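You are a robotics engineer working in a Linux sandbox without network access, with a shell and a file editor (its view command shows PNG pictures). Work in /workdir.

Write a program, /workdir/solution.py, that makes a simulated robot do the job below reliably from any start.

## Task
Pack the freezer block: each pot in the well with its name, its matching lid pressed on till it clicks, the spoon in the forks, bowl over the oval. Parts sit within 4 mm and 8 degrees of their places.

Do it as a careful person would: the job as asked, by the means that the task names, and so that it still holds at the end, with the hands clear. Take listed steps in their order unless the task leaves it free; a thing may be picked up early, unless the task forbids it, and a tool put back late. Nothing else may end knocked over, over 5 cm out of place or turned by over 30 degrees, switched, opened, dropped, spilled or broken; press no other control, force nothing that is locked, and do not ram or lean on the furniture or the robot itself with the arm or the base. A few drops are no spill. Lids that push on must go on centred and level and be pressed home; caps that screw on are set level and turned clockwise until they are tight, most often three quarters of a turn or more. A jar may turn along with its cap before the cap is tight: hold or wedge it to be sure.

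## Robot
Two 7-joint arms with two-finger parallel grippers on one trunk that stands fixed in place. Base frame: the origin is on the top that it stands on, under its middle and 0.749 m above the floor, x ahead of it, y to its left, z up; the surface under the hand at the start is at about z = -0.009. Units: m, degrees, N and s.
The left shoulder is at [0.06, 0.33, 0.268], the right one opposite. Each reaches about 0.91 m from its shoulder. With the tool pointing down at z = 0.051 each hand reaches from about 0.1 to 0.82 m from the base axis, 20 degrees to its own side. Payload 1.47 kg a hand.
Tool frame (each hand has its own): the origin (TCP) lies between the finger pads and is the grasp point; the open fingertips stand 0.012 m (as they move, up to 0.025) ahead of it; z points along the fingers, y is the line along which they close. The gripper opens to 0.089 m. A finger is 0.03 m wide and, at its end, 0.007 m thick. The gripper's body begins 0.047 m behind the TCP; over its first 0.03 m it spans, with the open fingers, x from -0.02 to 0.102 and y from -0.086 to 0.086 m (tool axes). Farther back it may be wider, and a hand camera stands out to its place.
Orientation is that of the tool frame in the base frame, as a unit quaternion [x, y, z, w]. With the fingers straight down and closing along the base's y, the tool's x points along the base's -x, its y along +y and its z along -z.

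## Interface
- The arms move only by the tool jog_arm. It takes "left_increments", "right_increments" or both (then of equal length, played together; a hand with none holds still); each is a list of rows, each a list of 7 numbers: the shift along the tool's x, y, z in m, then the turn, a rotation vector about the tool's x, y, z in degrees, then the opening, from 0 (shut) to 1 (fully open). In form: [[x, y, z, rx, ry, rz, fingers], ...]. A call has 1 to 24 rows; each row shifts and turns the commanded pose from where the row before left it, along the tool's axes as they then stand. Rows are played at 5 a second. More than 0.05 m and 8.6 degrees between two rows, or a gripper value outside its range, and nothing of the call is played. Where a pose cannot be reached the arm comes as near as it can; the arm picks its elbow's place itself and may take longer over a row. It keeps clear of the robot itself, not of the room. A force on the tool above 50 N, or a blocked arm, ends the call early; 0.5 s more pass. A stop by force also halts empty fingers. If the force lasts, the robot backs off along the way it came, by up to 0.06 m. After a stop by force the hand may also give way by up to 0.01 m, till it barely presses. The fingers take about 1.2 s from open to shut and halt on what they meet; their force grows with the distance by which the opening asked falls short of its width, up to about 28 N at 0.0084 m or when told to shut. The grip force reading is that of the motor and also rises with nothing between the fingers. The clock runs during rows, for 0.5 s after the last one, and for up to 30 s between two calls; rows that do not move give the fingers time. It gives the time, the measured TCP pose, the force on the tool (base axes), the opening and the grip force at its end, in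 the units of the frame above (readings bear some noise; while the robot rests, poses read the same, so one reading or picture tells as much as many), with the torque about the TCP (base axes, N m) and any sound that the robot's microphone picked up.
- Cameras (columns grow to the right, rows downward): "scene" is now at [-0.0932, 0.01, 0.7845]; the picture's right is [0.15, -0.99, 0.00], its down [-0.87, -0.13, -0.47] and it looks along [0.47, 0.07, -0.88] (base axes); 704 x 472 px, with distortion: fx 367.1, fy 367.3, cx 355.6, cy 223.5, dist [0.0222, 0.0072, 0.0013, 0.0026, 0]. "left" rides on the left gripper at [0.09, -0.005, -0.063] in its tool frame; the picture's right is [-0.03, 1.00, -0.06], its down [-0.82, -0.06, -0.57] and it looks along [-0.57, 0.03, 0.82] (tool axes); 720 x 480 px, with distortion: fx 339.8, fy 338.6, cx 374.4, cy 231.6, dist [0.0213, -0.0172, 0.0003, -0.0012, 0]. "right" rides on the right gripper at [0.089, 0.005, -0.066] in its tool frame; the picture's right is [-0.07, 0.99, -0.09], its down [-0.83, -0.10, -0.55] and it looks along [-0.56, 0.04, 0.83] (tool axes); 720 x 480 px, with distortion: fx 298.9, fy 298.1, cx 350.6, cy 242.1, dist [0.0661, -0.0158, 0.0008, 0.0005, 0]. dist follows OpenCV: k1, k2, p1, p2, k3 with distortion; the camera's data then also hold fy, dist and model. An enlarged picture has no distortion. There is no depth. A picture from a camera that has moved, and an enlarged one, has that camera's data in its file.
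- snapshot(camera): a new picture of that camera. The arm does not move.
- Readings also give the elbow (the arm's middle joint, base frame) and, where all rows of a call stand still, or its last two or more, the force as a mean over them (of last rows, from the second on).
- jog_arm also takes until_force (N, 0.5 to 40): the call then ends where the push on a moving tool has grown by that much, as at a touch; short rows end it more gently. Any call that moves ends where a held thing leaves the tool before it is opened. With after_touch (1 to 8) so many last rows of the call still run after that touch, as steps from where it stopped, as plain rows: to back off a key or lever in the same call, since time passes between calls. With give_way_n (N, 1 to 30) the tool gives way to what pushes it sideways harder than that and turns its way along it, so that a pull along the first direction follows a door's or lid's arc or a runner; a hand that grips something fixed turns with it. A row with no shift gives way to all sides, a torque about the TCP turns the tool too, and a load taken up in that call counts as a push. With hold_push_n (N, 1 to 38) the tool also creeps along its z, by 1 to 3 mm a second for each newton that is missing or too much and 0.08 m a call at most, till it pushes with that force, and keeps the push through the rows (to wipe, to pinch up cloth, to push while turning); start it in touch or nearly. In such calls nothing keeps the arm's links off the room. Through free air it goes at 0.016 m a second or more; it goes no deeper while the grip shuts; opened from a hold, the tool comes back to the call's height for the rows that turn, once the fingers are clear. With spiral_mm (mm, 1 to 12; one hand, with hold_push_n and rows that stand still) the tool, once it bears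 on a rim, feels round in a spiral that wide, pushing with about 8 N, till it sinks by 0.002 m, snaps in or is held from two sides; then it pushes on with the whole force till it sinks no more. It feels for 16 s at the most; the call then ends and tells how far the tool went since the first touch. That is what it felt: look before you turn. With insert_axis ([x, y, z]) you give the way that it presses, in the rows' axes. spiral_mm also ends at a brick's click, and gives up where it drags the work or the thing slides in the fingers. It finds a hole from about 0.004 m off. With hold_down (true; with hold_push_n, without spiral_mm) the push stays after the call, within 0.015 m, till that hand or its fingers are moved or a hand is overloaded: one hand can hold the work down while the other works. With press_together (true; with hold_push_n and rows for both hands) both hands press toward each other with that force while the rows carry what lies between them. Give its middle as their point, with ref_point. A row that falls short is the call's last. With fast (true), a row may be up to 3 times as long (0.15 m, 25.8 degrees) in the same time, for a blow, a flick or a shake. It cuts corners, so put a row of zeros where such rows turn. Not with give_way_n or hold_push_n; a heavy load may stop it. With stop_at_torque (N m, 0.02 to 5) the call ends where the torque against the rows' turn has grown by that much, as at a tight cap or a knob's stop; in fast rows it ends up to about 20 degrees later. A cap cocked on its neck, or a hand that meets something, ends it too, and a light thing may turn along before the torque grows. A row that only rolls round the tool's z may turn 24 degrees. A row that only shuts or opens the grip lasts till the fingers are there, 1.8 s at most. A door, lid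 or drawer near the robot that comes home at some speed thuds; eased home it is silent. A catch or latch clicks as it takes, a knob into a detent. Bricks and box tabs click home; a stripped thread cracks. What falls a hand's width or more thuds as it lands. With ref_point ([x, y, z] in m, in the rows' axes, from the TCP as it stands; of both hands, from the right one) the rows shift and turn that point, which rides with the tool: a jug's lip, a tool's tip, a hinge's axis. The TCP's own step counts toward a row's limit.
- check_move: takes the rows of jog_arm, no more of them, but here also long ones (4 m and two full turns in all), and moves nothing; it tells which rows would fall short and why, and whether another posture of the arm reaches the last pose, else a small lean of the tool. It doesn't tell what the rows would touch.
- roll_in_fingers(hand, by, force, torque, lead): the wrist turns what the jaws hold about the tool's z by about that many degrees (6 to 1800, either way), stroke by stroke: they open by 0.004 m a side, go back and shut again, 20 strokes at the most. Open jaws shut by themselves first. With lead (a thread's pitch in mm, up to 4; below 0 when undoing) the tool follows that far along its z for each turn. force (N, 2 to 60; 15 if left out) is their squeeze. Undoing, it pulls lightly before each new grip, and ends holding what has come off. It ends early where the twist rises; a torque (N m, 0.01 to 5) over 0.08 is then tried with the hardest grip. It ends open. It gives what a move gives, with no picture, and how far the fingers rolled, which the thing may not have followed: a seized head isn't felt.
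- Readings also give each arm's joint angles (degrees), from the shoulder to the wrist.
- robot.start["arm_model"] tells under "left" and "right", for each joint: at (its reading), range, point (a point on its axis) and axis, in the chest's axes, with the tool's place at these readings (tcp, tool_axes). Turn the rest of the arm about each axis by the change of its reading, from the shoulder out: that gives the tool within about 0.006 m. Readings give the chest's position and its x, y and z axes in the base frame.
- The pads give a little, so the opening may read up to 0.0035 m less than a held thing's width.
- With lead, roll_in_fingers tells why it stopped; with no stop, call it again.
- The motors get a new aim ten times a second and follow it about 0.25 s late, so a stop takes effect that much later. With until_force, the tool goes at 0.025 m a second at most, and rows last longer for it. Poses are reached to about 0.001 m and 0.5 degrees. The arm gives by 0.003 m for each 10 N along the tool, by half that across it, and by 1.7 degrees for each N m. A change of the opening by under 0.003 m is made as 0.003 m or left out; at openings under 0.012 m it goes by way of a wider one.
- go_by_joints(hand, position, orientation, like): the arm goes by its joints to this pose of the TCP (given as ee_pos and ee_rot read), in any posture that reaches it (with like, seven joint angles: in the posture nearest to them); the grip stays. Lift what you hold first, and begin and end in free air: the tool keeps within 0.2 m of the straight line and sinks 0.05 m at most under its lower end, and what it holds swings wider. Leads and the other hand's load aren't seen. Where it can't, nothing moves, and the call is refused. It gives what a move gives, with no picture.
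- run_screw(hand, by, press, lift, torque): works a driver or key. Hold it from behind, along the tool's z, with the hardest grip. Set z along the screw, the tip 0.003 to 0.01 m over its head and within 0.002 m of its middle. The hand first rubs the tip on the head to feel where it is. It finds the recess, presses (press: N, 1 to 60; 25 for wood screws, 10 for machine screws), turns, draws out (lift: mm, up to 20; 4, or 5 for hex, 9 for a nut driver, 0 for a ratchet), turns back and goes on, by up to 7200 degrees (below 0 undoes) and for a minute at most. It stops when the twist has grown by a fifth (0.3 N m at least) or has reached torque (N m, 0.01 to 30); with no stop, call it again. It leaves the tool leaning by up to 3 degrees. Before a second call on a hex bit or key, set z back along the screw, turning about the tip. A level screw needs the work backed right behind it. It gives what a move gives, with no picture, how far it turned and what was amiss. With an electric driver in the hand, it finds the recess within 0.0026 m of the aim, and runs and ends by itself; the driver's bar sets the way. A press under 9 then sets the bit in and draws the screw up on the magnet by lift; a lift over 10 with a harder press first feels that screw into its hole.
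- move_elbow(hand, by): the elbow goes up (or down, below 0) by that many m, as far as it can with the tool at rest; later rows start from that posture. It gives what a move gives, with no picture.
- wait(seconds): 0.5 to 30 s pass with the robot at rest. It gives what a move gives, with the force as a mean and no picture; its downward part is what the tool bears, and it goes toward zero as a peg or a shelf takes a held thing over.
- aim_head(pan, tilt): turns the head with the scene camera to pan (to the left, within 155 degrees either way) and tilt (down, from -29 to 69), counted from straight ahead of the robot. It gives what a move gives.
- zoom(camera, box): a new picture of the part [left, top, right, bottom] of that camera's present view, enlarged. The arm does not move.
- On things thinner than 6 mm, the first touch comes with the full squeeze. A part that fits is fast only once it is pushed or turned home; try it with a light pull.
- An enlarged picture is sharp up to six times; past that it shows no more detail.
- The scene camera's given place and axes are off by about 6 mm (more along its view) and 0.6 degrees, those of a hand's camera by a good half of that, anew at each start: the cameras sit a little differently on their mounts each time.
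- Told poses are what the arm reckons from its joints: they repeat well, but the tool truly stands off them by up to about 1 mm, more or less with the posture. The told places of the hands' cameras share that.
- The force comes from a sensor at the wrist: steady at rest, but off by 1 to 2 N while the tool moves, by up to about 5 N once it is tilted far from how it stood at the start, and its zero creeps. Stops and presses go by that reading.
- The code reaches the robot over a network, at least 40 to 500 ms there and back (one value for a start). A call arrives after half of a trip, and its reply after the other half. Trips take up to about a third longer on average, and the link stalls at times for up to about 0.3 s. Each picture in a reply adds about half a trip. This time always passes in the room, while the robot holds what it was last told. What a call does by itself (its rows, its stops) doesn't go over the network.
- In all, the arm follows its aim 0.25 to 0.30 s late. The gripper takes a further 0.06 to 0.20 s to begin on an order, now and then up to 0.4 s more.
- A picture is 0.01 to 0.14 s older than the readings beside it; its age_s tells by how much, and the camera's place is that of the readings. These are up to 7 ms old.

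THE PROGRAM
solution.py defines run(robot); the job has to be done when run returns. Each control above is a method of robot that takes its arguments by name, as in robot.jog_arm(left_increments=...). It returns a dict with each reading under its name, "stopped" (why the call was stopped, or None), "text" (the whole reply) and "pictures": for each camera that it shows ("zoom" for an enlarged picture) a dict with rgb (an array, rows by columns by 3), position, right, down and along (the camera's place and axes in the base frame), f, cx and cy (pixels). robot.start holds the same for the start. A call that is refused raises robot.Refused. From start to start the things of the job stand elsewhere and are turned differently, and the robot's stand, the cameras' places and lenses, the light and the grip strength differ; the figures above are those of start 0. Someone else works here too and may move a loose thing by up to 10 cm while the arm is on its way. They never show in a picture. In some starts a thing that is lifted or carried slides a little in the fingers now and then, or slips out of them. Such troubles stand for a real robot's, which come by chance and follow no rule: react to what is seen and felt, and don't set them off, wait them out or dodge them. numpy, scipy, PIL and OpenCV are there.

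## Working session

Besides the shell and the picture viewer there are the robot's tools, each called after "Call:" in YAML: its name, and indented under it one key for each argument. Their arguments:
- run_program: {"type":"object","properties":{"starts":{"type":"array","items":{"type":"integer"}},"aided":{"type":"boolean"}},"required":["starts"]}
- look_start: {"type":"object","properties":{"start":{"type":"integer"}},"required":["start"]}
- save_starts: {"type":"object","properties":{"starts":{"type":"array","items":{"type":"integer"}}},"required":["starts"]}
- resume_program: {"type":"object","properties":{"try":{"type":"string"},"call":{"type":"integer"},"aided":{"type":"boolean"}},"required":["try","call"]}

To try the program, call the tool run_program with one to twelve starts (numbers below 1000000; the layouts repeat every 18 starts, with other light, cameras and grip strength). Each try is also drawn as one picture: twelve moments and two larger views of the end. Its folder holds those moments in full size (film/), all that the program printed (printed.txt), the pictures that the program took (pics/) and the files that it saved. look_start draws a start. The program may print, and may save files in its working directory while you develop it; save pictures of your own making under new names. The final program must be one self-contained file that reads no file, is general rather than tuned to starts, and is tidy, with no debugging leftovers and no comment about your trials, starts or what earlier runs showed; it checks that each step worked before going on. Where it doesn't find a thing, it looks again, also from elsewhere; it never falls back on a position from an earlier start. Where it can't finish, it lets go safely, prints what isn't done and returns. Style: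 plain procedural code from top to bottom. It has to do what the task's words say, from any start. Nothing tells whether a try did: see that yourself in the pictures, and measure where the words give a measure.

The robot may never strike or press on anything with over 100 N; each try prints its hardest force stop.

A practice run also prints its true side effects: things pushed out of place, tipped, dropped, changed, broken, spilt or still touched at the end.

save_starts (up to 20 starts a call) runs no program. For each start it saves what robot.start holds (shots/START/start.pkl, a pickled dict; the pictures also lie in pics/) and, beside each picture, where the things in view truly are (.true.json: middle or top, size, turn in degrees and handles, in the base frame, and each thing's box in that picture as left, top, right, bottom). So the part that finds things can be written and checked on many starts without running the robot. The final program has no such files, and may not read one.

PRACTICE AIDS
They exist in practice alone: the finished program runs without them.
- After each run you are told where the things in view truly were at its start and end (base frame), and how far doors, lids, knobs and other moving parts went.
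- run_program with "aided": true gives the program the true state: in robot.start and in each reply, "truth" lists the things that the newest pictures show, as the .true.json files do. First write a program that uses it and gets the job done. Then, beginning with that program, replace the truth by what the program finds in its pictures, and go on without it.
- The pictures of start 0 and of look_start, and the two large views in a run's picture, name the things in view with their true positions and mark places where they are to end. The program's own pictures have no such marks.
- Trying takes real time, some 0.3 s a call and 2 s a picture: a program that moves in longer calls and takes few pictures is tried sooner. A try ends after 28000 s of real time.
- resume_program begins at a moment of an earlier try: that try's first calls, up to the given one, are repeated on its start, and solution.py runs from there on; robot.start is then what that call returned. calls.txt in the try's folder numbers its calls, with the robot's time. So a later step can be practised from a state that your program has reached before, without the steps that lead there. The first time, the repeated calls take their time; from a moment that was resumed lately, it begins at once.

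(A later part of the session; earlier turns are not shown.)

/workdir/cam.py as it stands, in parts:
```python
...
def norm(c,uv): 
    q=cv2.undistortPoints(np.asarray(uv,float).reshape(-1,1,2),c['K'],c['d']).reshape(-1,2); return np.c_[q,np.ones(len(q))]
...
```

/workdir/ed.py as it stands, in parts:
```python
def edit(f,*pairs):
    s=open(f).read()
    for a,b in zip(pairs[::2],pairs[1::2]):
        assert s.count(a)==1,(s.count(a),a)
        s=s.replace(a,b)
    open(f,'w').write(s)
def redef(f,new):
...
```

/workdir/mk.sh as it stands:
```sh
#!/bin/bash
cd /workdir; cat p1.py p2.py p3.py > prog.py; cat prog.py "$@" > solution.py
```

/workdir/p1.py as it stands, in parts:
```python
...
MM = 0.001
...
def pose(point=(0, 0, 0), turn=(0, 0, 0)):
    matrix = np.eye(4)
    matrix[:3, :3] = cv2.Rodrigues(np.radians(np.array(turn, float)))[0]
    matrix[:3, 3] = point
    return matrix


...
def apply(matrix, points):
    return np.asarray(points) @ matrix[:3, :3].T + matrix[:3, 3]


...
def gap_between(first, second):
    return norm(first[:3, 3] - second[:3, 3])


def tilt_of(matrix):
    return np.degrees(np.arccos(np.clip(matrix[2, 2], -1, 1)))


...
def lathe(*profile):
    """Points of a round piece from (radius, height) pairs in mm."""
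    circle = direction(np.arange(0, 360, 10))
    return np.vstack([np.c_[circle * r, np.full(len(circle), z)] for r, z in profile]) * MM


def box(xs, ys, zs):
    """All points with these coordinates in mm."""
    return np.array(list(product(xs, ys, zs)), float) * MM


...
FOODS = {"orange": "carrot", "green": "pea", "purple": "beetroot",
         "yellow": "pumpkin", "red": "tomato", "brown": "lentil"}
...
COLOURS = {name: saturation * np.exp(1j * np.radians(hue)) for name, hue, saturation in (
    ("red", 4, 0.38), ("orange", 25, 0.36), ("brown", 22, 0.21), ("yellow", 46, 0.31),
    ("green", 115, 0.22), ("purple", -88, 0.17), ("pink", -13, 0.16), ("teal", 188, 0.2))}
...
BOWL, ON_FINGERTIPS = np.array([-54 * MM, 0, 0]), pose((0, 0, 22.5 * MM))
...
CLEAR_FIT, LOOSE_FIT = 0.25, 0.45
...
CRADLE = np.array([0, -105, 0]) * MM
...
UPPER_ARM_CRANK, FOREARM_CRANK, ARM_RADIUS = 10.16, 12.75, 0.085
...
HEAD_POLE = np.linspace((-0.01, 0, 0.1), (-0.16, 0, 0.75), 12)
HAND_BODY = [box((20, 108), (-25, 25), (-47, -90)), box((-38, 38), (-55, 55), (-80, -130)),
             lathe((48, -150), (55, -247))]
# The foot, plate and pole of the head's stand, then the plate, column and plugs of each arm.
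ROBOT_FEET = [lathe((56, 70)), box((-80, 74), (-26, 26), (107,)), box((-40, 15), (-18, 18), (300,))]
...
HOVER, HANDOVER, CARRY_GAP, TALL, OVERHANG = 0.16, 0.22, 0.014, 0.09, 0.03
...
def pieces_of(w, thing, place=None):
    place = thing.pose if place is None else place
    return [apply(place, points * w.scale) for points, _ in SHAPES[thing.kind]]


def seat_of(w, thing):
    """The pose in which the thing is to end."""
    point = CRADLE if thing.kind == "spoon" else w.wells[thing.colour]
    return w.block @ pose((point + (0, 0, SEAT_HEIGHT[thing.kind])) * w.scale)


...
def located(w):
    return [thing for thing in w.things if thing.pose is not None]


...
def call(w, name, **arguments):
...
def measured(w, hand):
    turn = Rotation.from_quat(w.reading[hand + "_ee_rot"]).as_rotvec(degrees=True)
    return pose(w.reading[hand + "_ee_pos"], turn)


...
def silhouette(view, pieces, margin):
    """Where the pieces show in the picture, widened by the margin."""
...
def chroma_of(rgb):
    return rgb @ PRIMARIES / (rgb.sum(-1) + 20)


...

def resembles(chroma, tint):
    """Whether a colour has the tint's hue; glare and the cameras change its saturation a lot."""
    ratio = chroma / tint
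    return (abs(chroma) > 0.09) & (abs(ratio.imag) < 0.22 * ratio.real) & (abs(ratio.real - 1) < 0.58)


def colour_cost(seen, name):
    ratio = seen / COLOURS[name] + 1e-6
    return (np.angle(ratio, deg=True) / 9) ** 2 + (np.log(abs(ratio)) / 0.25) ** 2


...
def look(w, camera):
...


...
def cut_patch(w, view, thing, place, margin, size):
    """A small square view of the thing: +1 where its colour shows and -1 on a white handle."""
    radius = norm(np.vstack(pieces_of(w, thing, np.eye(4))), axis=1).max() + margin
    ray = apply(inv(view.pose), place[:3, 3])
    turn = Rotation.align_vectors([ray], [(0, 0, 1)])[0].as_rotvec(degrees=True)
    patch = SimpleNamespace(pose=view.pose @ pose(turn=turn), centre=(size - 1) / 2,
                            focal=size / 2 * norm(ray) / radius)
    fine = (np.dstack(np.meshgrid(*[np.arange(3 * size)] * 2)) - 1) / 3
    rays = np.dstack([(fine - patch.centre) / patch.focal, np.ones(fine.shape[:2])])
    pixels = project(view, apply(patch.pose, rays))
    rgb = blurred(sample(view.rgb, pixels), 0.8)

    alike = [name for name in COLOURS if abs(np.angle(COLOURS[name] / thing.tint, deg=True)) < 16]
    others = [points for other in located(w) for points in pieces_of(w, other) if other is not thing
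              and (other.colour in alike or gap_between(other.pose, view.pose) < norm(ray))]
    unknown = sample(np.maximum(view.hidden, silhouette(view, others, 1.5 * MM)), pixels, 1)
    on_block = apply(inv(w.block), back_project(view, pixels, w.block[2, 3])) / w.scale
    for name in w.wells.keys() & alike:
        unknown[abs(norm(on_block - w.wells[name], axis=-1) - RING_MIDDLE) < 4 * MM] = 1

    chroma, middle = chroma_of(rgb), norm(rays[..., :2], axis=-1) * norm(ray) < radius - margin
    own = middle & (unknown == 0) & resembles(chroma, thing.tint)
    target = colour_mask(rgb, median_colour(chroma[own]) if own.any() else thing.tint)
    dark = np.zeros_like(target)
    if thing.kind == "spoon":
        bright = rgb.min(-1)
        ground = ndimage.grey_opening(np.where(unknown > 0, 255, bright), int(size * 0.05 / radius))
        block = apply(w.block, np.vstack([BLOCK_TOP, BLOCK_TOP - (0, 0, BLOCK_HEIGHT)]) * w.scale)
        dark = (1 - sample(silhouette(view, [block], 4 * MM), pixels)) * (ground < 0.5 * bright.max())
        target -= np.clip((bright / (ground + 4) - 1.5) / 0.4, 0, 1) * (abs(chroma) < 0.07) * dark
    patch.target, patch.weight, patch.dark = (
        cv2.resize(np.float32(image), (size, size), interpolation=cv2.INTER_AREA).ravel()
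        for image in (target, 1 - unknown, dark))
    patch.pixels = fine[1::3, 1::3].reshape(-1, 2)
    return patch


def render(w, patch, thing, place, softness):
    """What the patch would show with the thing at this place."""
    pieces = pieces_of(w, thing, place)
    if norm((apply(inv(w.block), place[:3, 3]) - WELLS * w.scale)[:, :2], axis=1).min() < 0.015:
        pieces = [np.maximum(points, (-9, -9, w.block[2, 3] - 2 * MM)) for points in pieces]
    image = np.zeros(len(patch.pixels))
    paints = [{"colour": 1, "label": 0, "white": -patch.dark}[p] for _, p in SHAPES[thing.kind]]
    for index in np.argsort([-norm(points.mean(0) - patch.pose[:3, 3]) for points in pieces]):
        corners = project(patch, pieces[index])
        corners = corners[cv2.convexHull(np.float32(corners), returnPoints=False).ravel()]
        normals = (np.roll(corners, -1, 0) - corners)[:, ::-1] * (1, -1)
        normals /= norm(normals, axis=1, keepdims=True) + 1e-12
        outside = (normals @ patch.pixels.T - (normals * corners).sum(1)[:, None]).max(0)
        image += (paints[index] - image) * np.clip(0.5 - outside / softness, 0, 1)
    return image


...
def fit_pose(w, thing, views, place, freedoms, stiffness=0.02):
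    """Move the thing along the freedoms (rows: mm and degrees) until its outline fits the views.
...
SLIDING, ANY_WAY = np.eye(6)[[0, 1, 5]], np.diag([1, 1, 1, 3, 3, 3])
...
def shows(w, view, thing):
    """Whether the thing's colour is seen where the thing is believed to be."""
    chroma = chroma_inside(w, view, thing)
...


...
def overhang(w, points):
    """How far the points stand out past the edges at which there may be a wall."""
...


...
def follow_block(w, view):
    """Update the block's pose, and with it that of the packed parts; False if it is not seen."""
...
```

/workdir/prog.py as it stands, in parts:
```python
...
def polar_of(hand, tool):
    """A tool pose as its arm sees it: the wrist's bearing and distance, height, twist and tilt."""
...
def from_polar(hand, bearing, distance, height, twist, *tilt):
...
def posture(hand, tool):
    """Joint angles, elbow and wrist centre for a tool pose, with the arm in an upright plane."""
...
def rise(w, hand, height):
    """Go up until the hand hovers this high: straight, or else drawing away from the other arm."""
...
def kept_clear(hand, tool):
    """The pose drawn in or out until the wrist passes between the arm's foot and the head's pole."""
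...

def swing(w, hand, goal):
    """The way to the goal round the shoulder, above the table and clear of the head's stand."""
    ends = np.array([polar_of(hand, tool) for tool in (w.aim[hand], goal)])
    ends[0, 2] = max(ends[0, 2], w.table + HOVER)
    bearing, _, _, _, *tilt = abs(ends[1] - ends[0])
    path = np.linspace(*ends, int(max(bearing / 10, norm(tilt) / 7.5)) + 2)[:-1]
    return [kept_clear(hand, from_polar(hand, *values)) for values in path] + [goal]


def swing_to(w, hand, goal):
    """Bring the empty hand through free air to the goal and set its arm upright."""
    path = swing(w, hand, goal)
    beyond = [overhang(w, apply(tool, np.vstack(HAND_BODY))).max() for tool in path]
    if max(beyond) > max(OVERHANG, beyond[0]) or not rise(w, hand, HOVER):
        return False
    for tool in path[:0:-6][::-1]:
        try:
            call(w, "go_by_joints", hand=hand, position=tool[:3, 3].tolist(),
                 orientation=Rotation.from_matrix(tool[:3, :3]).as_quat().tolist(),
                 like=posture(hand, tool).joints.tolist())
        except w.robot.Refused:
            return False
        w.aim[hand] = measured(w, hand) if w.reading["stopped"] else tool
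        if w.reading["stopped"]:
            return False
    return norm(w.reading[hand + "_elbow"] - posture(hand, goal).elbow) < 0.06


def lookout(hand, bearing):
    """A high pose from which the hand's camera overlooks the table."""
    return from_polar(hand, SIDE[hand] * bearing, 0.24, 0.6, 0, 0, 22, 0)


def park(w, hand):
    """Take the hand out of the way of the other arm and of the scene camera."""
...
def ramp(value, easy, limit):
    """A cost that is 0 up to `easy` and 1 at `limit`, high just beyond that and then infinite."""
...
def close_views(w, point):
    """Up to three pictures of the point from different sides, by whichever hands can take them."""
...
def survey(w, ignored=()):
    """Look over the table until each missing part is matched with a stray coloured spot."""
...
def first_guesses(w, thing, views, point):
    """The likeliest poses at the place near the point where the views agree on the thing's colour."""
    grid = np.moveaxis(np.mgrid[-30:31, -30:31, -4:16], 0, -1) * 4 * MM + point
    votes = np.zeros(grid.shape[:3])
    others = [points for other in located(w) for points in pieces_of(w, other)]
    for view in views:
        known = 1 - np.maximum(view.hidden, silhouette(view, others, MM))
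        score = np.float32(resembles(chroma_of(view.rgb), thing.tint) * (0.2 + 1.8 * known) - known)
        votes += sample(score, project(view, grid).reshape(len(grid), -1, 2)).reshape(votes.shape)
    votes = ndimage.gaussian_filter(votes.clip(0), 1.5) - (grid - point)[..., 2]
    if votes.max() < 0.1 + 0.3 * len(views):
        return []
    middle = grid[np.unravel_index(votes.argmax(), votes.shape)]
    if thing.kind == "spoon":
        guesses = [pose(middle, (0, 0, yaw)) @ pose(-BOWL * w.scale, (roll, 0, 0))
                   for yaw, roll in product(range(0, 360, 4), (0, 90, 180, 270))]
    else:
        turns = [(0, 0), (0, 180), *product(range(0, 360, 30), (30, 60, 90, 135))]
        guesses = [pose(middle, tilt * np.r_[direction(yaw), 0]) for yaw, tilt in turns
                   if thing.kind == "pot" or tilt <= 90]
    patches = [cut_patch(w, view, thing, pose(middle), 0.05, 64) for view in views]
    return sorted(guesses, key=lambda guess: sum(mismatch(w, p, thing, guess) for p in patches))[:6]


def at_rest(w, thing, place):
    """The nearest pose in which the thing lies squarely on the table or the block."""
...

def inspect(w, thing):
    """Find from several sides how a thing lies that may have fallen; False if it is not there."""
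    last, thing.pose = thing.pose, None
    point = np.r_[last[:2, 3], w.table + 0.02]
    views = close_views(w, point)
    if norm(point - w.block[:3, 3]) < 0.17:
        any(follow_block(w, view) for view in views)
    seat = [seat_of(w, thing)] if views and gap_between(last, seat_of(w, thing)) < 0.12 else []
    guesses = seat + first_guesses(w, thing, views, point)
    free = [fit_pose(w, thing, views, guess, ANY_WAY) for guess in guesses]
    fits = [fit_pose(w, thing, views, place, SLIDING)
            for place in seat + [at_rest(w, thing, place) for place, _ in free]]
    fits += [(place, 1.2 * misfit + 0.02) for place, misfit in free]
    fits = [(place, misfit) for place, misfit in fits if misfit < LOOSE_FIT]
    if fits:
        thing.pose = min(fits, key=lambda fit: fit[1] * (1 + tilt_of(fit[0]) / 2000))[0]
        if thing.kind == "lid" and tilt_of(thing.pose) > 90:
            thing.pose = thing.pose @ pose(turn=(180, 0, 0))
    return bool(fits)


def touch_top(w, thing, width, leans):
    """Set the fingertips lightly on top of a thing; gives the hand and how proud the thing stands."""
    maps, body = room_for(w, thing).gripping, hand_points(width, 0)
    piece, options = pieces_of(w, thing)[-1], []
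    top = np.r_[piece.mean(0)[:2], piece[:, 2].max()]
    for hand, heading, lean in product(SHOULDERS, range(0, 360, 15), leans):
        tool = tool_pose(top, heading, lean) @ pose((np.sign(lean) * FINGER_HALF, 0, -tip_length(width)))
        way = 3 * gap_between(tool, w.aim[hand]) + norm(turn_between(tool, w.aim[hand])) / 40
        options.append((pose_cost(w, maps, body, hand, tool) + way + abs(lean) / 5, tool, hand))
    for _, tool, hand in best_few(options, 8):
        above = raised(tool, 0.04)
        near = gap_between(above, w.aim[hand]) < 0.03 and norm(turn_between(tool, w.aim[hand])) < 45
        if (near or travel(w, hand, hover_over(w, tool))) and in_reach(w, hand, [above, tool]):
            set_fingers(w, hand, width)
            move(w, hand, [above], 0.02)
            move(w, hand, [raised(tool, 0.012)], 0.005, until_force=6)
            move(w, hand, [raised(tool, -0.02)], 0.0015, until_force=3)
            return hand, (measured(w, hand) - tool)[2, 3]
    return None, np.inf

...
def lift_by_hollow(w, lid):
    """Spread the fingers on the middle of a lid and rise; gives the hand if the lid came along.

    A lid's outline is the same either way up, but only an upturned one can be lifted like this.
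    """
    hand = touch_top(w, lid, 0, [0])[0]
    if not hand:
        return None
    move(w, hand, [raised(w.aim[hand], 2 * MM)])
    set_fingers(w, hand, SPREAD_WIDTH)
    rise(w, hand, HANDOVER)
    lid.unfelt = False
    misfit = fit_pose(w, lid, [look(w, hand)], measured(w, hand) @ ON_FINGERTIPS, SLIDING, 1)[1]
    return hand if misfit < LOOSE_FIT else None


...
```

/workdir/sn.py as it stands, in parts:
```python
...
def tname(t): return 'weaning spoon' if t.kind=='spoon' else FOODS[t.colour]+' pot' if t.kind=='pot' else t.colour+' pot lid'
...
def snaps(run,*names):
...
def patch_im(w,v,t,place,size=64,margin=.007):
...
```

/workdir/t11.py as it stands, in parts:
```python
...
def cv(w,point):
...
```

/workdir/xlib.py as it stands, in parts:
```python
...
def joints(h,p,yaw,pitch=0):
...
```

```bash
cd /workdir && cat > e1.py <<'EOF'
from ed import *
edit('p1.py','''HAND_BODY = [box((20, 108), (-25, 25), (-47, -90)), box((-38, 38), (-55, 55), (-80, -130)),
             lathe((48, -150), (55, -247))]''','''HAND_BODY = [box((20, 108), (-25, 25), (-47, -90)), box((-38, 38), (-55, 55), (-80, -130)),
             box((-54, 0), (-30, 30), (-85, -150)), lathe((48, -150), (55, -247))]''')
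redef('p1.py','''def resembles(chroma, tint):
    """Whether a colour has the tint's hue; the warm hues lie much closer together than the rest."""
    ratio = chroma / tint
    spread = 0.22 if abs(np.angle(tint, deg=True)) < 65 else 0.55
    same_hue = abs(ratio.imag) < spread * ratio.real
    return same_hue & (abs(chroma) > 0.09) & (abs(ratio.real - 1) < 0.58)
''')
redef('p2.py','''def swing(w, hand, goal):
    """The way to the goal round the shoulder, above the table and clear of the head's stand."""
    ends = np.array([polar_of(hand, tool) for tool in (w.aim[hand], goal)])
    ends[0, 2] = max(ends[0, 2], w.table + HOVER)
    bearing, _, _, twist, *tilt = abs(ends[1] - ends[0])
    path = np.linspace(*ends, int(max(5, bearing / 10, twist / 30, norm(tilt) / 7.5)) + 2)[:-1]
    return [kept_clear(hand, from_polar(hand, *values)) for values in path] + [goal]


def swing_to(w, hand, goal):
    """Bring the hand through free air to the goal, in shorter moves where it comes near a wall."""
    path = swing(w, hand, goal)
    beyond = [hand_overhang(w, tool) for tool in path]
    if max(beyond) > max(OVERHANG, beyond[0]) or not rise(w, hand, HOVER):
        return False
    stride = 6 if max(beyond) < -0.07 else 2
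    for tool in path[:0:-stride][::-1]:
        try:
            call(w, "go_by_joints", hand=hand, position=tool[:3, 3].tolist(),
                 orientation=Rotation.from_matrix(tool[:3, :3]).as_quat().tolist(),
                 like=posture(hand, tool).joints.tolist())
        except w.robot.Refused:
            return False
        w.aim[hand] = measured(w, hand) if w.reading["stopped"] else tool
        if w.reading["stopped"]:
            return False
    return norm(w.reading[hand + "_elbow"] - posture(hand, goal).elbow) < 0.06


def wall_cost(w, hand, tool, arm=None):
    """A cost for an elbow or a hand that stands out where there may be a wall."""
    elbow = overhang(w, (arm or posture(hand, tool)).elbow) + ARM_RADIUS
    return 5 * (max(0, elbow) / OVERHANG) ** 2 + 8 * ramp(hand_overhang(w, tool), 0, OVERHANG)
''')
edit('p2.py','''def swing(w, hand, goal):''','''def hand_overhang(w, tool):
    return overhang(w, apply(tool, HAND_OUTLINE)).max()


def swing(w, hand, goal):''')
edit('p1.py','''# The foot, plate and pole''','''HAND_OUTLINE = np.vstack([*HAND_BODY, box((-12, 12), (-75, 75), (-50,)), box((-16, 16), (-42, 42), (20,))])
# The foot, plate and pole''')
edit('p1.py','''def seat_of(w, thing):
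    """The pose in which the thing is to end."""
    point = CRADLE if thing.kind == "spoon" else w.wells[thing.colour]''','''def seat_of(w, thing, well=None):
    """The pose in which the thing is to end, or would sit at another well."""
    point = CRADLE if thing.kind == "spoon" else w.wells[well or thing.colour]''',
'''    alike = [name for name in COLOURS if abs(np.angle(COLOURS[name] / thing.tint, deg=True)) < 16]
''','''    alike = colours_like(thing.tint)
''',
'''def colour_cost(seen, name):''','''def colours_like(tint):
    return [name for name in COLOURS if abs(np.angle(COLOURS[name] / tint, deg=True)) < 16]


def colour_cost(seen, name):''')
edit('p3.py','''    others = [points for other in located(w) for points in pieces_of(w, other)]
    for view in views:
        known = 1 - np.maximum(view.hidden, silhouette(view, others, MM))
        score = np.float32(resembles(chroma_of(view.rgb), thing.tint) * (0.2 + 1.8 * known) - known)
''','''    others = [points for other in located(w) for points in pieces_of(w, other)]
    for view in views:
        known = 1 - np.maximum(view.hidden, silhouette(view, others, MM))
        score = np.float32(resembles(chroma_of(view.rgb), thing.tint) * (0.2 + 1.8 * known) - known)
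''','votes.max() < 0.1 + 0.3 * len(views)','votes.max() < 0.25')
redef('p3.py','''def inspect(w, thing):
    """Find from several sides how a thing lies that may have fallen; False if it is not there."""
    last, thing.pose = thing.pose, None
    point = np.r_[last[:2, 3], w.table + 0.02]
    views = close_views(w, point)
    if not views:
        return False
    if norm(point - w.block[:3, 3]) < 0.17:
        any(follow_block(w, view) for view in views)
    seats = [seat_of(w, thing, well) for well in ([None] if thing.kind == "spoon" else FOODS)]
    seats = [seat for seat in seats if gap_between(last, seat) < 0.12]
    guesses = [*seats, at_rest(w, thing, last), *first_guesses(w, thing, views, point)]
    free = [fit_pose(w, thing, views, guess, ANY_WAY) for guess in guesses]
    fits = [fit_pose(w, thing, views, place, SLIDING)
            for place in seats + [at_rest(w, thing, place) for place, _ in free]]
    fits += [(place, 1.2 * misfit + 0.02) for place, misfit in free]
    fits = [(place, misfit) for place, misfit in fits if misfit < LOOSE_FIT]
    if fits:
        thing.pose = min(fits, key=lambda fit: fit[1] * (1 + tilt_of(fit[0]) / 2000))[0]
        if thing.kind == "lid" and tilt_of(thing.pose) > 90:
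            thing.pose = thing.pose @ pose(turn=(180, 0, 0))
    return bool(fits)


def find_again(w, thing):
    """Look for a thing that was moved or has fallen, first nearby and then all over the table."""
    last, ignored = thing.pose, []
    found = last is not None and inspect(w, thing)
    if found and norm((thing.pose - last)[:2, 3]) > 0.05:
        found = inspect(w, thing)
    while not found and len(ignored) < 4:
        survey(w, ignored)
        if thing.pose is None:
            break
        ignored.append(SimpleNamespace(kind=thing.kind, pose=thing.pose))
        found = not thing.tumbled or inspect(w, thing)
    thing.unfelt = thing.tumbled and thing.kind == "lid"
    thing.tumbled = thing.tumbled and not found
    return found
''')
edit('p3.py','''    hand = touch_top(w, lid, 0, [0])[0]
    if not hand:''','''    hand, proud = touch_top(w, lid, 0, [0])
    if not hand:''','''    lid.unfelt = False
    misfit = fit_pose(w, lid, [look(w, hand)], measured(w, hand) @ ON_FINGERTIPS, SLIDING, 1)[1]
    return hand if misfit < LOOSE_FIT else None''','''    came = fit_pose(w, lid, [look(w, hand)], measured(w, hand) @ ON_FINGERTIPS, SLIDING, 1)[1] < LOOSE_FIT
    lid.unfelt = proud < -5 * MM and not came
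    return hand if came else None''')
EOF
cp prog.py prog_old.py; python3 e1.py && ./mk.sh dev.py && cat sn.py && export OMP_NUM_THREADS=1 OPENBLAS_NUM_THREADS=1 && nproc && (for s in 36 38 41 44 45 47; do python3 t6.py 028_start$s > o$s.txt 2>&1 & done; wait; cat o36.txt o45.txt o47.txt | cut -c1-150)
```

```text
import prog,pickle,zlib,rp
from prog import *
np.set_printoptions(suppress=True,linewidth=200,precision=2)
class Fake:
    class Refused(Exception): pass
    def __init__(s,L,n): s.L,s.n=L,n
    def __getattr__(s,name):
        def f(**k):
            m,_,r=s.L[s.n]; s.n+=1; assert m==name,(m,name,s.n)
            return dict(r,pictures={c:rp.rgb(p) for c,p in (r.get('pictures') or {}).items()})
        return f
def tname(t): return 'weaning spoon' if t.kind=='spoon' else FOODS[t.colour]+' pot' if t.kind=='pot' else t.colour+' pot lid'
def view_at(w,L,n):
    """view of call number n (1-based)"""
    keep=w.reading
    w.reading=next(r for _,_,r in L[n-1::-1] if 'left_ee_pos' in r)
    (c,p),=L[n-1][2]['pictures'].items(); v=make_view(w,L[n-1][1]['camera'],rp.rgb(p)); w.reading=keep; return v
def snaps(run,*names):
    S,L=rp.load('runs/'+run)
    for name,n,z in pickle.load(open(f'runs/{run}/snap.pkl','rb')):
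        if name in names:
            d,a,T=pickle.loads(zlib.decompress(z)); w=SimpleNamespace(**d); w.robot=Fake(L,n); w.L=L; w.current=None; w.blockages=0; w.play=getattr(w,"play",prog.PLAY)
            for t in w.things: t.regrips=getattr(t,"regrips",0); t.held=getattr(t,"held",t is getattr(w,"held",0))
            yield n,w,a,T
def patch_im(w,v,t,place,size=64,margin=.007):
    p=cut_patch(w,v,t,place,margin,size); r=render(w,p,t,place,1.3); f=lambda x:cv2.resize(np.float32(x).reshape(size,size,-1),(256,256),interpolation=cv2.INTER_NEAREST)
    g=np.dstack(np.meshgrid(*[np.linspace(-.5,size-.5,256)]*2)); im=sample(v.rgb,project(v,apply(p.pose,np.dstack([(g-p.centre)/p.focal,np.ones((256,256))]))))[...,::-1]
    return np.hstack([np.clip(im*1.3,0,255),255*f(np.c_[1-p.weight,abs(p.target),abs(r)])]).astype(np.uint8)
1
028_start36 108 pea pot True (array([-0.88,  0.64,  1.67]), 90, False) 87 21
028_start36 124 pea pot True (array([0.16, 0.52, 1.73]), 90, False) 87 12
028_start36 138 pea pot True (array([0.35, 0.72, 1.72]), 90, False) 87 13
028_start36 182 tomato pot True (array([-0.8 , -0.7 ,  1.44]), 49, False) 49 20
028_start36 221 carrot pot True (array([-0.55,  0.54, -0.07]), 56, False) 54 20
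028_start36 264 beetroot pot True (array([-0.68,  0.77,  1.3 ]), 0, False) 0 17
028_start36 305 pumpkin pot True (array([-0.58,  0.74,  0.44]), 16, False) 17 15
028_start36 353 lentil pot True (array([-0.08,  0.71,  1.3 ]), 0, False) 0 19
028_start36 395 tomato lid True (array([-0.87,  0.28,  0.46]), 0, False) 180 10
028_start36 460 carrot lid True (array([-0.83,  0.37,  1.27]), 90, False) 90 10
028_start36 485 carrot lid True (array([-0.38,  0.16,  0.46]), 0, False) 180 6
028_start36 542 carrot lid True (array([-0.69, -0.52,  0.46]), 0, False) 180 7
028_start36 604 beetroot lid True (array([-0.55,  0.27,  0.46]), 0, False) 0 7
028_start36 661 pumpkin lid True (array([-0.12,  0.86,  1.77]), 45, False) 47 14
028_start36 686 pumpkin lid True (array([-0.39,  0.15,  0.46]), 0, False) 0 6
028_start36 741 lentil lid True (array([-0.19,  0.13,  0.46]), 0, False) 0 10
028_start36 800 spoon False False 49 20
028_start36 820 spoon False False 49 14
028_start36 835 spoon False False 49 1
028_start36 849 spoon False False 49 2
028_start36 865 spoon False False 49 5
028_start36 877 pea pot True (array([-0.01,  0.72,  1.74]), 90, False) 87 3
028_start36 899 pea pot True (array([-0.78,  0.97,  0.81]), 0, False) 0 2
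028_start36 937 pea lid True (array([0.73, 0.71, 1.65]), 49, False) 47 4
028_start36 960 pea lid True (array([-0.64,  0.84,  0.46]), 0, False) 0 2
028_start36 1011 spoon False False 49 6
028_start36 1026 spoon False False 49 1
028_start36 1040 spoon False False 49 1
028_start36 1056 spoon False False 49 4
028_start36 1077 spoon False False 49 6
028_start36 1094 spoon False False 49 1
028_start36 1108 spoon False False 49 1
028_start36 1125 spoon False False 49 1
028_start45 99 pea pot True (array([-0.68,  1.03,  0.49]), 90, False) 87 18
028_start45 139 tomato pot True (array([-0.37,  0.63,  0.19]), 0, False) 0 21
028_start45 178 carrot pot True (array([-0.91,  1.02,  0.44]), 90, False) 87 20
028_start45 201 carrot pot True (array([-0.11,  0.42, -0.53]), 0, False) 0 10
028_start45 225 carrot pot True (array([-0.45,  0.6 , -0.53]), 0, False) 0 15
028_start45 266 beetroot pot True (array([-1.11,  0.5 ,  0.51]), 90, False) 87 17
028_start45 292 beetroot pot True (array([-0.7 ,  1.05, -0.53]), 0, False) 0 9
028_start45 331 pumpkin pot True (array([ 0.8 ,  0.34, -0.53]), 0, False) 0 12
028_start45 375 lentil pot True (array([ 0.02, -0.25,  0.05]), 0, True) 0 17
028_start45 396 pea lid True (array([-1.01, -0.14,  0.26]), 0, False) 0 10
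028_start45 451 tomato lid True (array([-0.1 ,  0.03, -1.1 ]), 0, False) 0 11
028_start45 472 tomato lid False False 0 0
028_start45 490 tomato lid False False 0 1
028_start45 507 tomato lid False False 0 0
028_start45 524 tomato lid False False 0 0
028_start45 537 carrot lid True (array([-0.3 ,  0.63, -2.18]), 45, False) 47 9
028_start45 560 carrot lid True (array([-0.68,  0.38,  0.26]), 0, False) 0 6
028_start45 589 carrot lid True (array([-1.13,  0.47,  0.26]), 0, False) 0 9
028_start45 644 beetroot lid True (array([-0.77,  1.44, -0.72]), 45, False) 47 8
028_start45 667 beetroot lid True (array([-0.47,  1.18,  0.26]), 0, False) 0 6
028_start45 722 pumpkin lid True (array([-0.53, -0.52,  0.26]), 0, False) 0 8
028_start45 776 lentil lid True (array([-0.3 ,  0.45,  0.26]), 0, False) 180 10
028_start45 836 lentil lid True (array([-1.02,  0.25,  0.26]), 0, False) 0 6
028_start45 859 spoon True (array([ 0.34,  1.1 , -0.83]), 1, False) 0 12
028_start45 873 spoon True (array([ 0.5 ,  0.85, -1.04]), 2, False) 0 8
028_start45 935 tomato lid False False 0 0
028_start45 952 tomato lid False False 0 0
028_start45 965 tomato lid False False 0 0
028_start45 978 tomato lid False False 0 0
028_start45 993 tomato lid False False 0 0
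028_start45 1010 tomato lid False False 0 0
028_start45 1027 tomato lid False False 0 0
028_start45 1043 tomato lid False False 0 0
028_start47 64 pea pot True (array([-0.54,  0.48,  1.07]), 27, False) 27 21
028_start47 104 tomato pot True (array([-1.15, -0.81,  0.97]), 180, False) 180 16
028_start47 129 tomato pot True (array([-0.68, -0.  ,  0.78]), 90, False) 87 13
028_start47 155 tomato pot True (array([-0.42,  0.16,  2.52]), 0, False) 0 11
028_start47 198 carrot pot True (array([-0.  ,  0.7 , -0.11]), 0, False) 0 17
028_start47 240 beetroot pot True (array([-0.1 ,  0.01,  0.97]), 0, False) 0 15
028_start47 278 pumpkin pot True (array([-0.45,  0.45,  0.97]), 0, False) 0 10
028_start47 317 lentil pot True (array([-0.18,  0.92,  0.97]), 180, False) 0 11
028_start47 342 lentil pot True (array([-1.13,  0.95,  1.77]), 90, False) 87 12
028_start47 364 lentil pot True (array([-0.89,  0.07, -0.11]), 0, False) 0 18
028_start47 406 pea lid True (array([-0.19,  0.8 ,  0.73]), 0, False) 0 9
028_start47 461 tomato lid True (array([-0.78,  1.02,  1.03]), 41, False) 42 9
028_start47 484 tomato lid True (array([-0.67,  0.23,  0.73]), 0, False) 0 8
028_start47 540 carrot lid True (array([-0.63,  0.36,  1.13]), 46, False) 47 9
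028_start47 566 carrot lid True (array([-0.17,  0.73,  0.73]), 0, False) 0 7
028_start47 622 beetroot lid True (array([-0.41, -0.03,  0.73]), 0, False) 0 10
028_start47 679 pumpkin lid True (array([-0.12,  0.35,  0.55]), 41, False) 42 9
028_start47 700 pumpkin lid True (array([-0.28,  0.9 ,  0.73]), 0, False) 0 5
028_start47 755 lentil lid True (array([-0.32,  0.02,  0.73]), 0, False) 0 10
028_start47 829 spoon True (array([-0.99,  1.01,  0.69]), 0, False) 0 12
```

```bash
cd /workdir && export OMP_NUM_THREADS=1 OPENBLAS_NUM_THREADS=1 && cat t8.py t11.py && python3 t8.py 028_start36 800 o.png; ls *.png | head
```

```text
from sn import *
import sys
run,N=sys.argv[1],int(sys.argv[2])
def cv(w,point):
    n=w.robot.n; V=[]
    while len(V)<3 and w.L[n][0]!='check_move' and w.L[n][1].get('camera')!='scene':
        n+=1
        if w.L[n-1][0]=='snapshot': V.append(view_at(w,w.L,n)); w.T.update({x['name']:x for x in w.L[n-1][2].get('truth',[])})
    return V
n,w,a,T=[s for s in snaps(run,'inspect') if s[0]<N][-1]
t,=a; w.T=T; V=cv(w,None); c=np.array(T[tname(t)]['centre']); print(n,t.pose[:3,3],c,'tint',np.angle(t.tint,deg=True),abs(t.tint))
ims=[]
for v in V:
    p=project(v,c).astype(int); r=resembles(chroma_of(v.rgb),t.tint)
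    cut=lambda im:cv2.getRectSubPix(np.uint8(np.clip(im,0,255)),(200,200),tuple(map(float,p)))
    o=np.maximum(v.hidden,silhouette(v,[q for x in located(w) if x is not t for q in pieces_of(w,x)],MM)); ims.append(np.hstack([cut(v.rgb[...,::-1]),cut(np.dstack([o*255,r*255,r*255]))]))
    ch=chroma_of(np.float32(cut(v.rgb)))[70:130,70:130]; ch=ch[abs(ch)>.1]; len(ch) and print(v.camera,np.percentile(np.angle(ch,deg=True),[10,50,90]),np.percentile(abs(ch),[10,50,90]))
cv2.imwrite(sys.argv[3],np.hstack(ims))
from sn import *
import sys
run,N=sys.argv[1],int(sys.argv[2])
def cv(w,point):
    n=w.robot.n; V=[]
    while len(V)<3 and w.L[n][0]!='check_move' and w.L[n][1].get('camera')!='scene':
        n+=1
        if w.L[n-1][0]=='snapshot': V.append(view_at(w,w.L,n)); w.T.update({x['name']:x for x in w.L[n-1][2].get('truth',[])})
    return V
prog.close_views=cv
n,w,a,T=[s for s in snaps(run,'inspect') if s[0]<N][-1]
t,=a; w.T=T; V=cv(w,None); c=np.array(T[tname(t)]['centre']); print(inspect(w,t)); place=t.pose if t.pose is not None else pose(c); t.pose=None
print([round(fit_pose(w,t,[v],place,SLIDING,9)[1],2) for v in V])
cv2.imwrite('o.png',cv2.resize(np.hstack([patch_im(w,v,t,place) for v in V]),None,fx=.75,fy=.75))
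741 [ 0.25 -0.02  0.05] [ 0.23  0.   -0.  ] tint 16.12855164157949 0.2294394620330582
left [16.58 17.92 19.11] [0.22 0.24 0.25]
left [12.8  15.46 17.48] [0.14 0.18 0.23]
left [16.1  17.43 19.11] [0.17 0.24 0.25]
o.png
o1.png
o2.png
o3.png
o4.png
```

View /workdir/o.png

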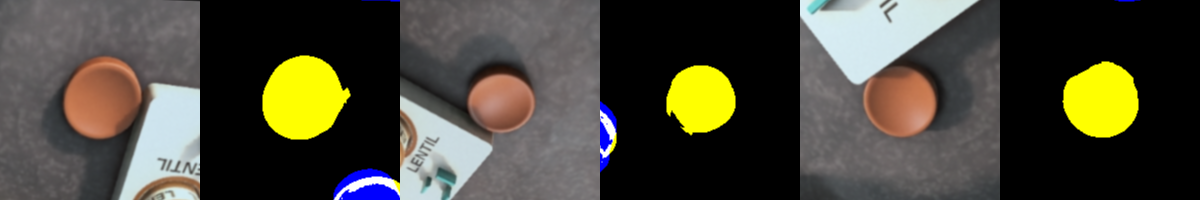

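```bash
cd /workdir && export OMP_NUM_THREADS=1 OPENBLAS_NUM_THREADS=1 && python3 t8.py 028_start36 801 o1.png; python3 t8.py 028_start45 452 o2.png; python3 t8.py 028_start47 318 o3.png; python3 -c "
import cv2,numpy as np
cv2.imwrite('o.png',np.vstack([cv2.resize(cv2.imread(f'o{i}.png'),(1200,200)) for i in (1,2,3)]))"
```

```text
800 [0.18 0.06 0.04] [0.18 0.05 0.  ] tint -9.653272382768176 0.19032532795994792
right [-12.85 -10.44  -7.59] [0.11 0.13 0.13]
right [-13.41 -10.89  -4.72] [0.1  0.12 0.13]
451 [ 0.33 -0.32  0.07] [ 0.33 -0.32  0.05] tint 5.183433333810889 0.36474832704852506
right [2.86 3.76 4.34] [0.31 0.34 0.36]
right [0.95 2.72 4.08] [0.22 0.3  0.35]
right [3.47 4.11 4.61] [0.34 0.37 0.38]
317 [0.54 0.12 0.02] [0.61 0.07 0.02] tint 22.92400030650536 0.2018052424747814
left [22.62 24.4  27.46] [0.14 0.2  0.22]
left [20.1  21.79 23.69] [0.15 0.17 0.19]
left [22.3  24.01 25.77] [0.14 0.2  0.21]
```

View /workdir/o.png

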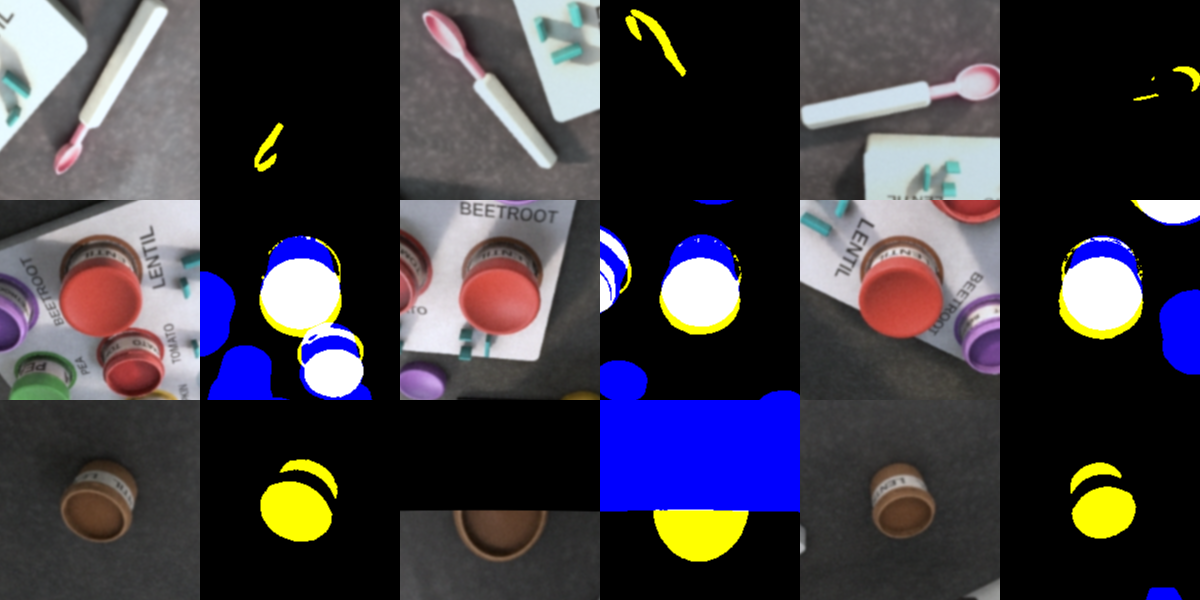

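```bash
cd /workdir && export OMP_NUM_THREADS=1 OPENBLAS_NUM_THREADS=1 && cat > e1.py <<'EOF'
from ed import *
edit('p1.py','''        target -= np.clip((bright / (ground + 4) - 1.5) / 0.4, 0, 1) * (abs(chroma) < 0.07) * dark
''','''        pale = np.clip((bright / (ground + 4) - 1.5) / 0.4, 0, 1) * (abs(chroma) < 0.1)
        target = np.maximum(target, pale * dark)
''','"white": -patch.dark','"white": patch.dark','''+1 where its colour shows and -1 on a white handle."""''','''1 where its colour, or a white handle on dark ground, shows."""''')
EOF
python3 e1.py && ./mk.sh dev.py && cat bench.py cmp.py && cat > t13.py <<'EOF'
import sys
src=open('t6.py').read().replace("t,=a;","t,=a\n        if t.kind!='spoon' or n>900: continue\n        pass;")
exec(src)
EOF
python3 t13.py 028_start36 028_start38 028_start41 028_start44 028_start45 028_start47
```

```text
from sn import *
import sys,glob,os
from multiprocessing import Pool
def cases(f):
    for name,n,d,a,v,T in pickle.load(open(f,'rb')):
        v.rgb=np.float32(v.rgb); v.hidden=np.float32(v.hidden); yield name,n,SimpleNamespace(**d),a,v,T
def one(name,w,a,v):
    if name=='held_pose':
        hand,t,held,_=a; tool=measured(w,hand); start=tool@held
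        fr=np.vstack([np.c_[tool[:3, :3].T, np.zeros((3, 3))], np.r_[0, 0, 0, tool[:3, 1]]])
        return t,start,fit_pose(w,t,[v],start,fr,stiffness=.3)
    if name=='track':
        t=a[1]; return t,t.pose,fit_pose(w,t,[v],t.pose,SLIDING if t.kind=='spoon' or abs(t.pose[2,2])<.9 else SLIDING[:2])
    t=a[0]; return t,seat_of(w,t),fit_pose(w,t,[v],seat_of(w,t),SLIDING,stiffness=.1)
def do(f):
    cv2.setNumThreads(1); R=[]
    for name,n,w,a,v,T in cases(f):
        t,start,(p,m)=one(name,w,a,v)
        R.append((os.path.basename(f)[:-4],n,name,t.kind,t.colour,m,(p[:3,3]-T['centre'])*1e3,tilt_of(p)-T['tilt'],norm(start[:3,3]-T['centre'])*1e3,v.camera))
    return R
def report(R):
    for name in ('held_pose','track','looks_seated'):
        for kind in ('pot','lid','spoon'):
            S=[r for r in R if r[2]==name and r[3]==kind and r[8]<(15 if name!='looks_seated' else 3.5)]
            m=np.array([r[5] for r in S]); e=np.array([norm(r[6]) for r in S]); ti=np.abs([r[7] for r in S])
            print(name,kind,len(S),'misfit',np.percentile(m,[50,90,98,100]),'err',np.percentile(e,[50,90,98,100]),'tilt',np.percentile(ti,[50,90,100]))
if __name__=='__main__':
    R=sum(Pool(2).map(do,sorted(glob.glob('bench/*.pkl'))),[]); pickle.dump(R,open(sys.argv[1],'wb')); report(R)
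import pickle,sys,numpy as np
from numpy.linalg import norm
A,B=(pickle.load(open(f,'rb')) for f in sys.argv[1:3])
for a,b in zip(A,B):
    if abs(norm(a[6])-norm(b[6]))>1 and min(a[5],b[5])<.45: print(*a[:5],a[9],'misfit %.2f->%.2f err %.1f->%.1f start %.1f'%(a[5],b[5],norm(a[6]),norm(b[6]),a[8]))
028_start36 800 spoon True (array([-0.91,  0.11, -2.52]), 0, False) 49 5
028_start36 820 spoon True (array([-0.8 ,  0.21, -2.52]), 0, False) 49 5
028_start36 835 spoon False False 49 1
028_start36 849 spoon False False 49 1
028_start36 865 spoon False False 49 6
028_start38 833 spoon True (array([0.09, 0.14, 0.56]), 0, False) 0 5
028_start41 811 spoon True (array([-1.05,  0.27,  0.15]), 0, False) 0 4
028_start44 832 spoon True (array([ 0.23,  0.84, -0.49]), 0, False) 0 4
028_start45 859 spoon True (array([ 0.34,  1.1 , -0.83]), 1, False) 0 4
028_start45 873 spoon True (array([ 0.5 ,  0.85, -1.04]), 2, False) 0 4
028_start47 829 spoon True (array([-0.93,  0.59,  2.77]), 5, False) 0 5
```

```bash
cd /workdir && export OMP_NUM_THREADS=1 OPENBLAS_NUM_THREADS=1 && cat > t14.py <<'EOF'
exec(open('t11.py').read().split('prog.close_views')[0].replace("run,N=sys.argv[1],int(sys.argv[2])",""))
ims=[]
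for run,N in (('028_start36',800),('028_start36',820),('028_start38',833),('028_start41',811),('028_start44',832),('028_start45',859),('028_start47',829)):
    n,w,a,T=[s for s in snaps(run,'inspect') if s[0]==N][-1]
    t,=a; w.T=T; V=cv(w,None); tt=T[tname(t)]; t.pose=None
    base=pose(tt['centre'],(0,0,tt['yaw'])); R=[]
    for roll in range(-180,180,45):
        R.append(fit_pose(w,t,V,base@pose(turn=(roll,0,0)),np.eye(6)[[0,1,2,5]]))
    print(run,N,tt['tilt'],np.array([r[1] for r in R])*100)
    p=min(R,key=lambda r:r[1])[0]
    if N in (800,833,829): ims.append(cv2.resize(np.hstack([patch_im(w,v,t,p,96) for v in V]),(1200,200)))
cv2.imwrite('o.png',np.vstack(ims))
EOF
python3 t14.py
```

```text
028_start36 800 49 [22.27 23.74 29.54 27.16 22.03 19.95 26.72 26.35]
028_start36 820 49 [19.73 20.89 27.82 24.72 19.65 17.46 25.38 23.58]
028_start38 833 0 [14.44 18.71 24.5  21.01 13.43 19.03 25.57 21.22]
028_start41 811 0 [10.29 20.57 25.41 13.91  9.41 19.56 23.8  13.96]
028_start44 832 0 [12.9  20.86 26.73 16.82 12.03 20.01 25.75 16.41]
028_start45 859 0 [32.43 54.45 95.31 50.97 30.99 58.03 95.97 50.11]
028_start47 829 0 [13.23 20.84 32.6  17.14 12.66 20.76 31.34 17.8 ]
```

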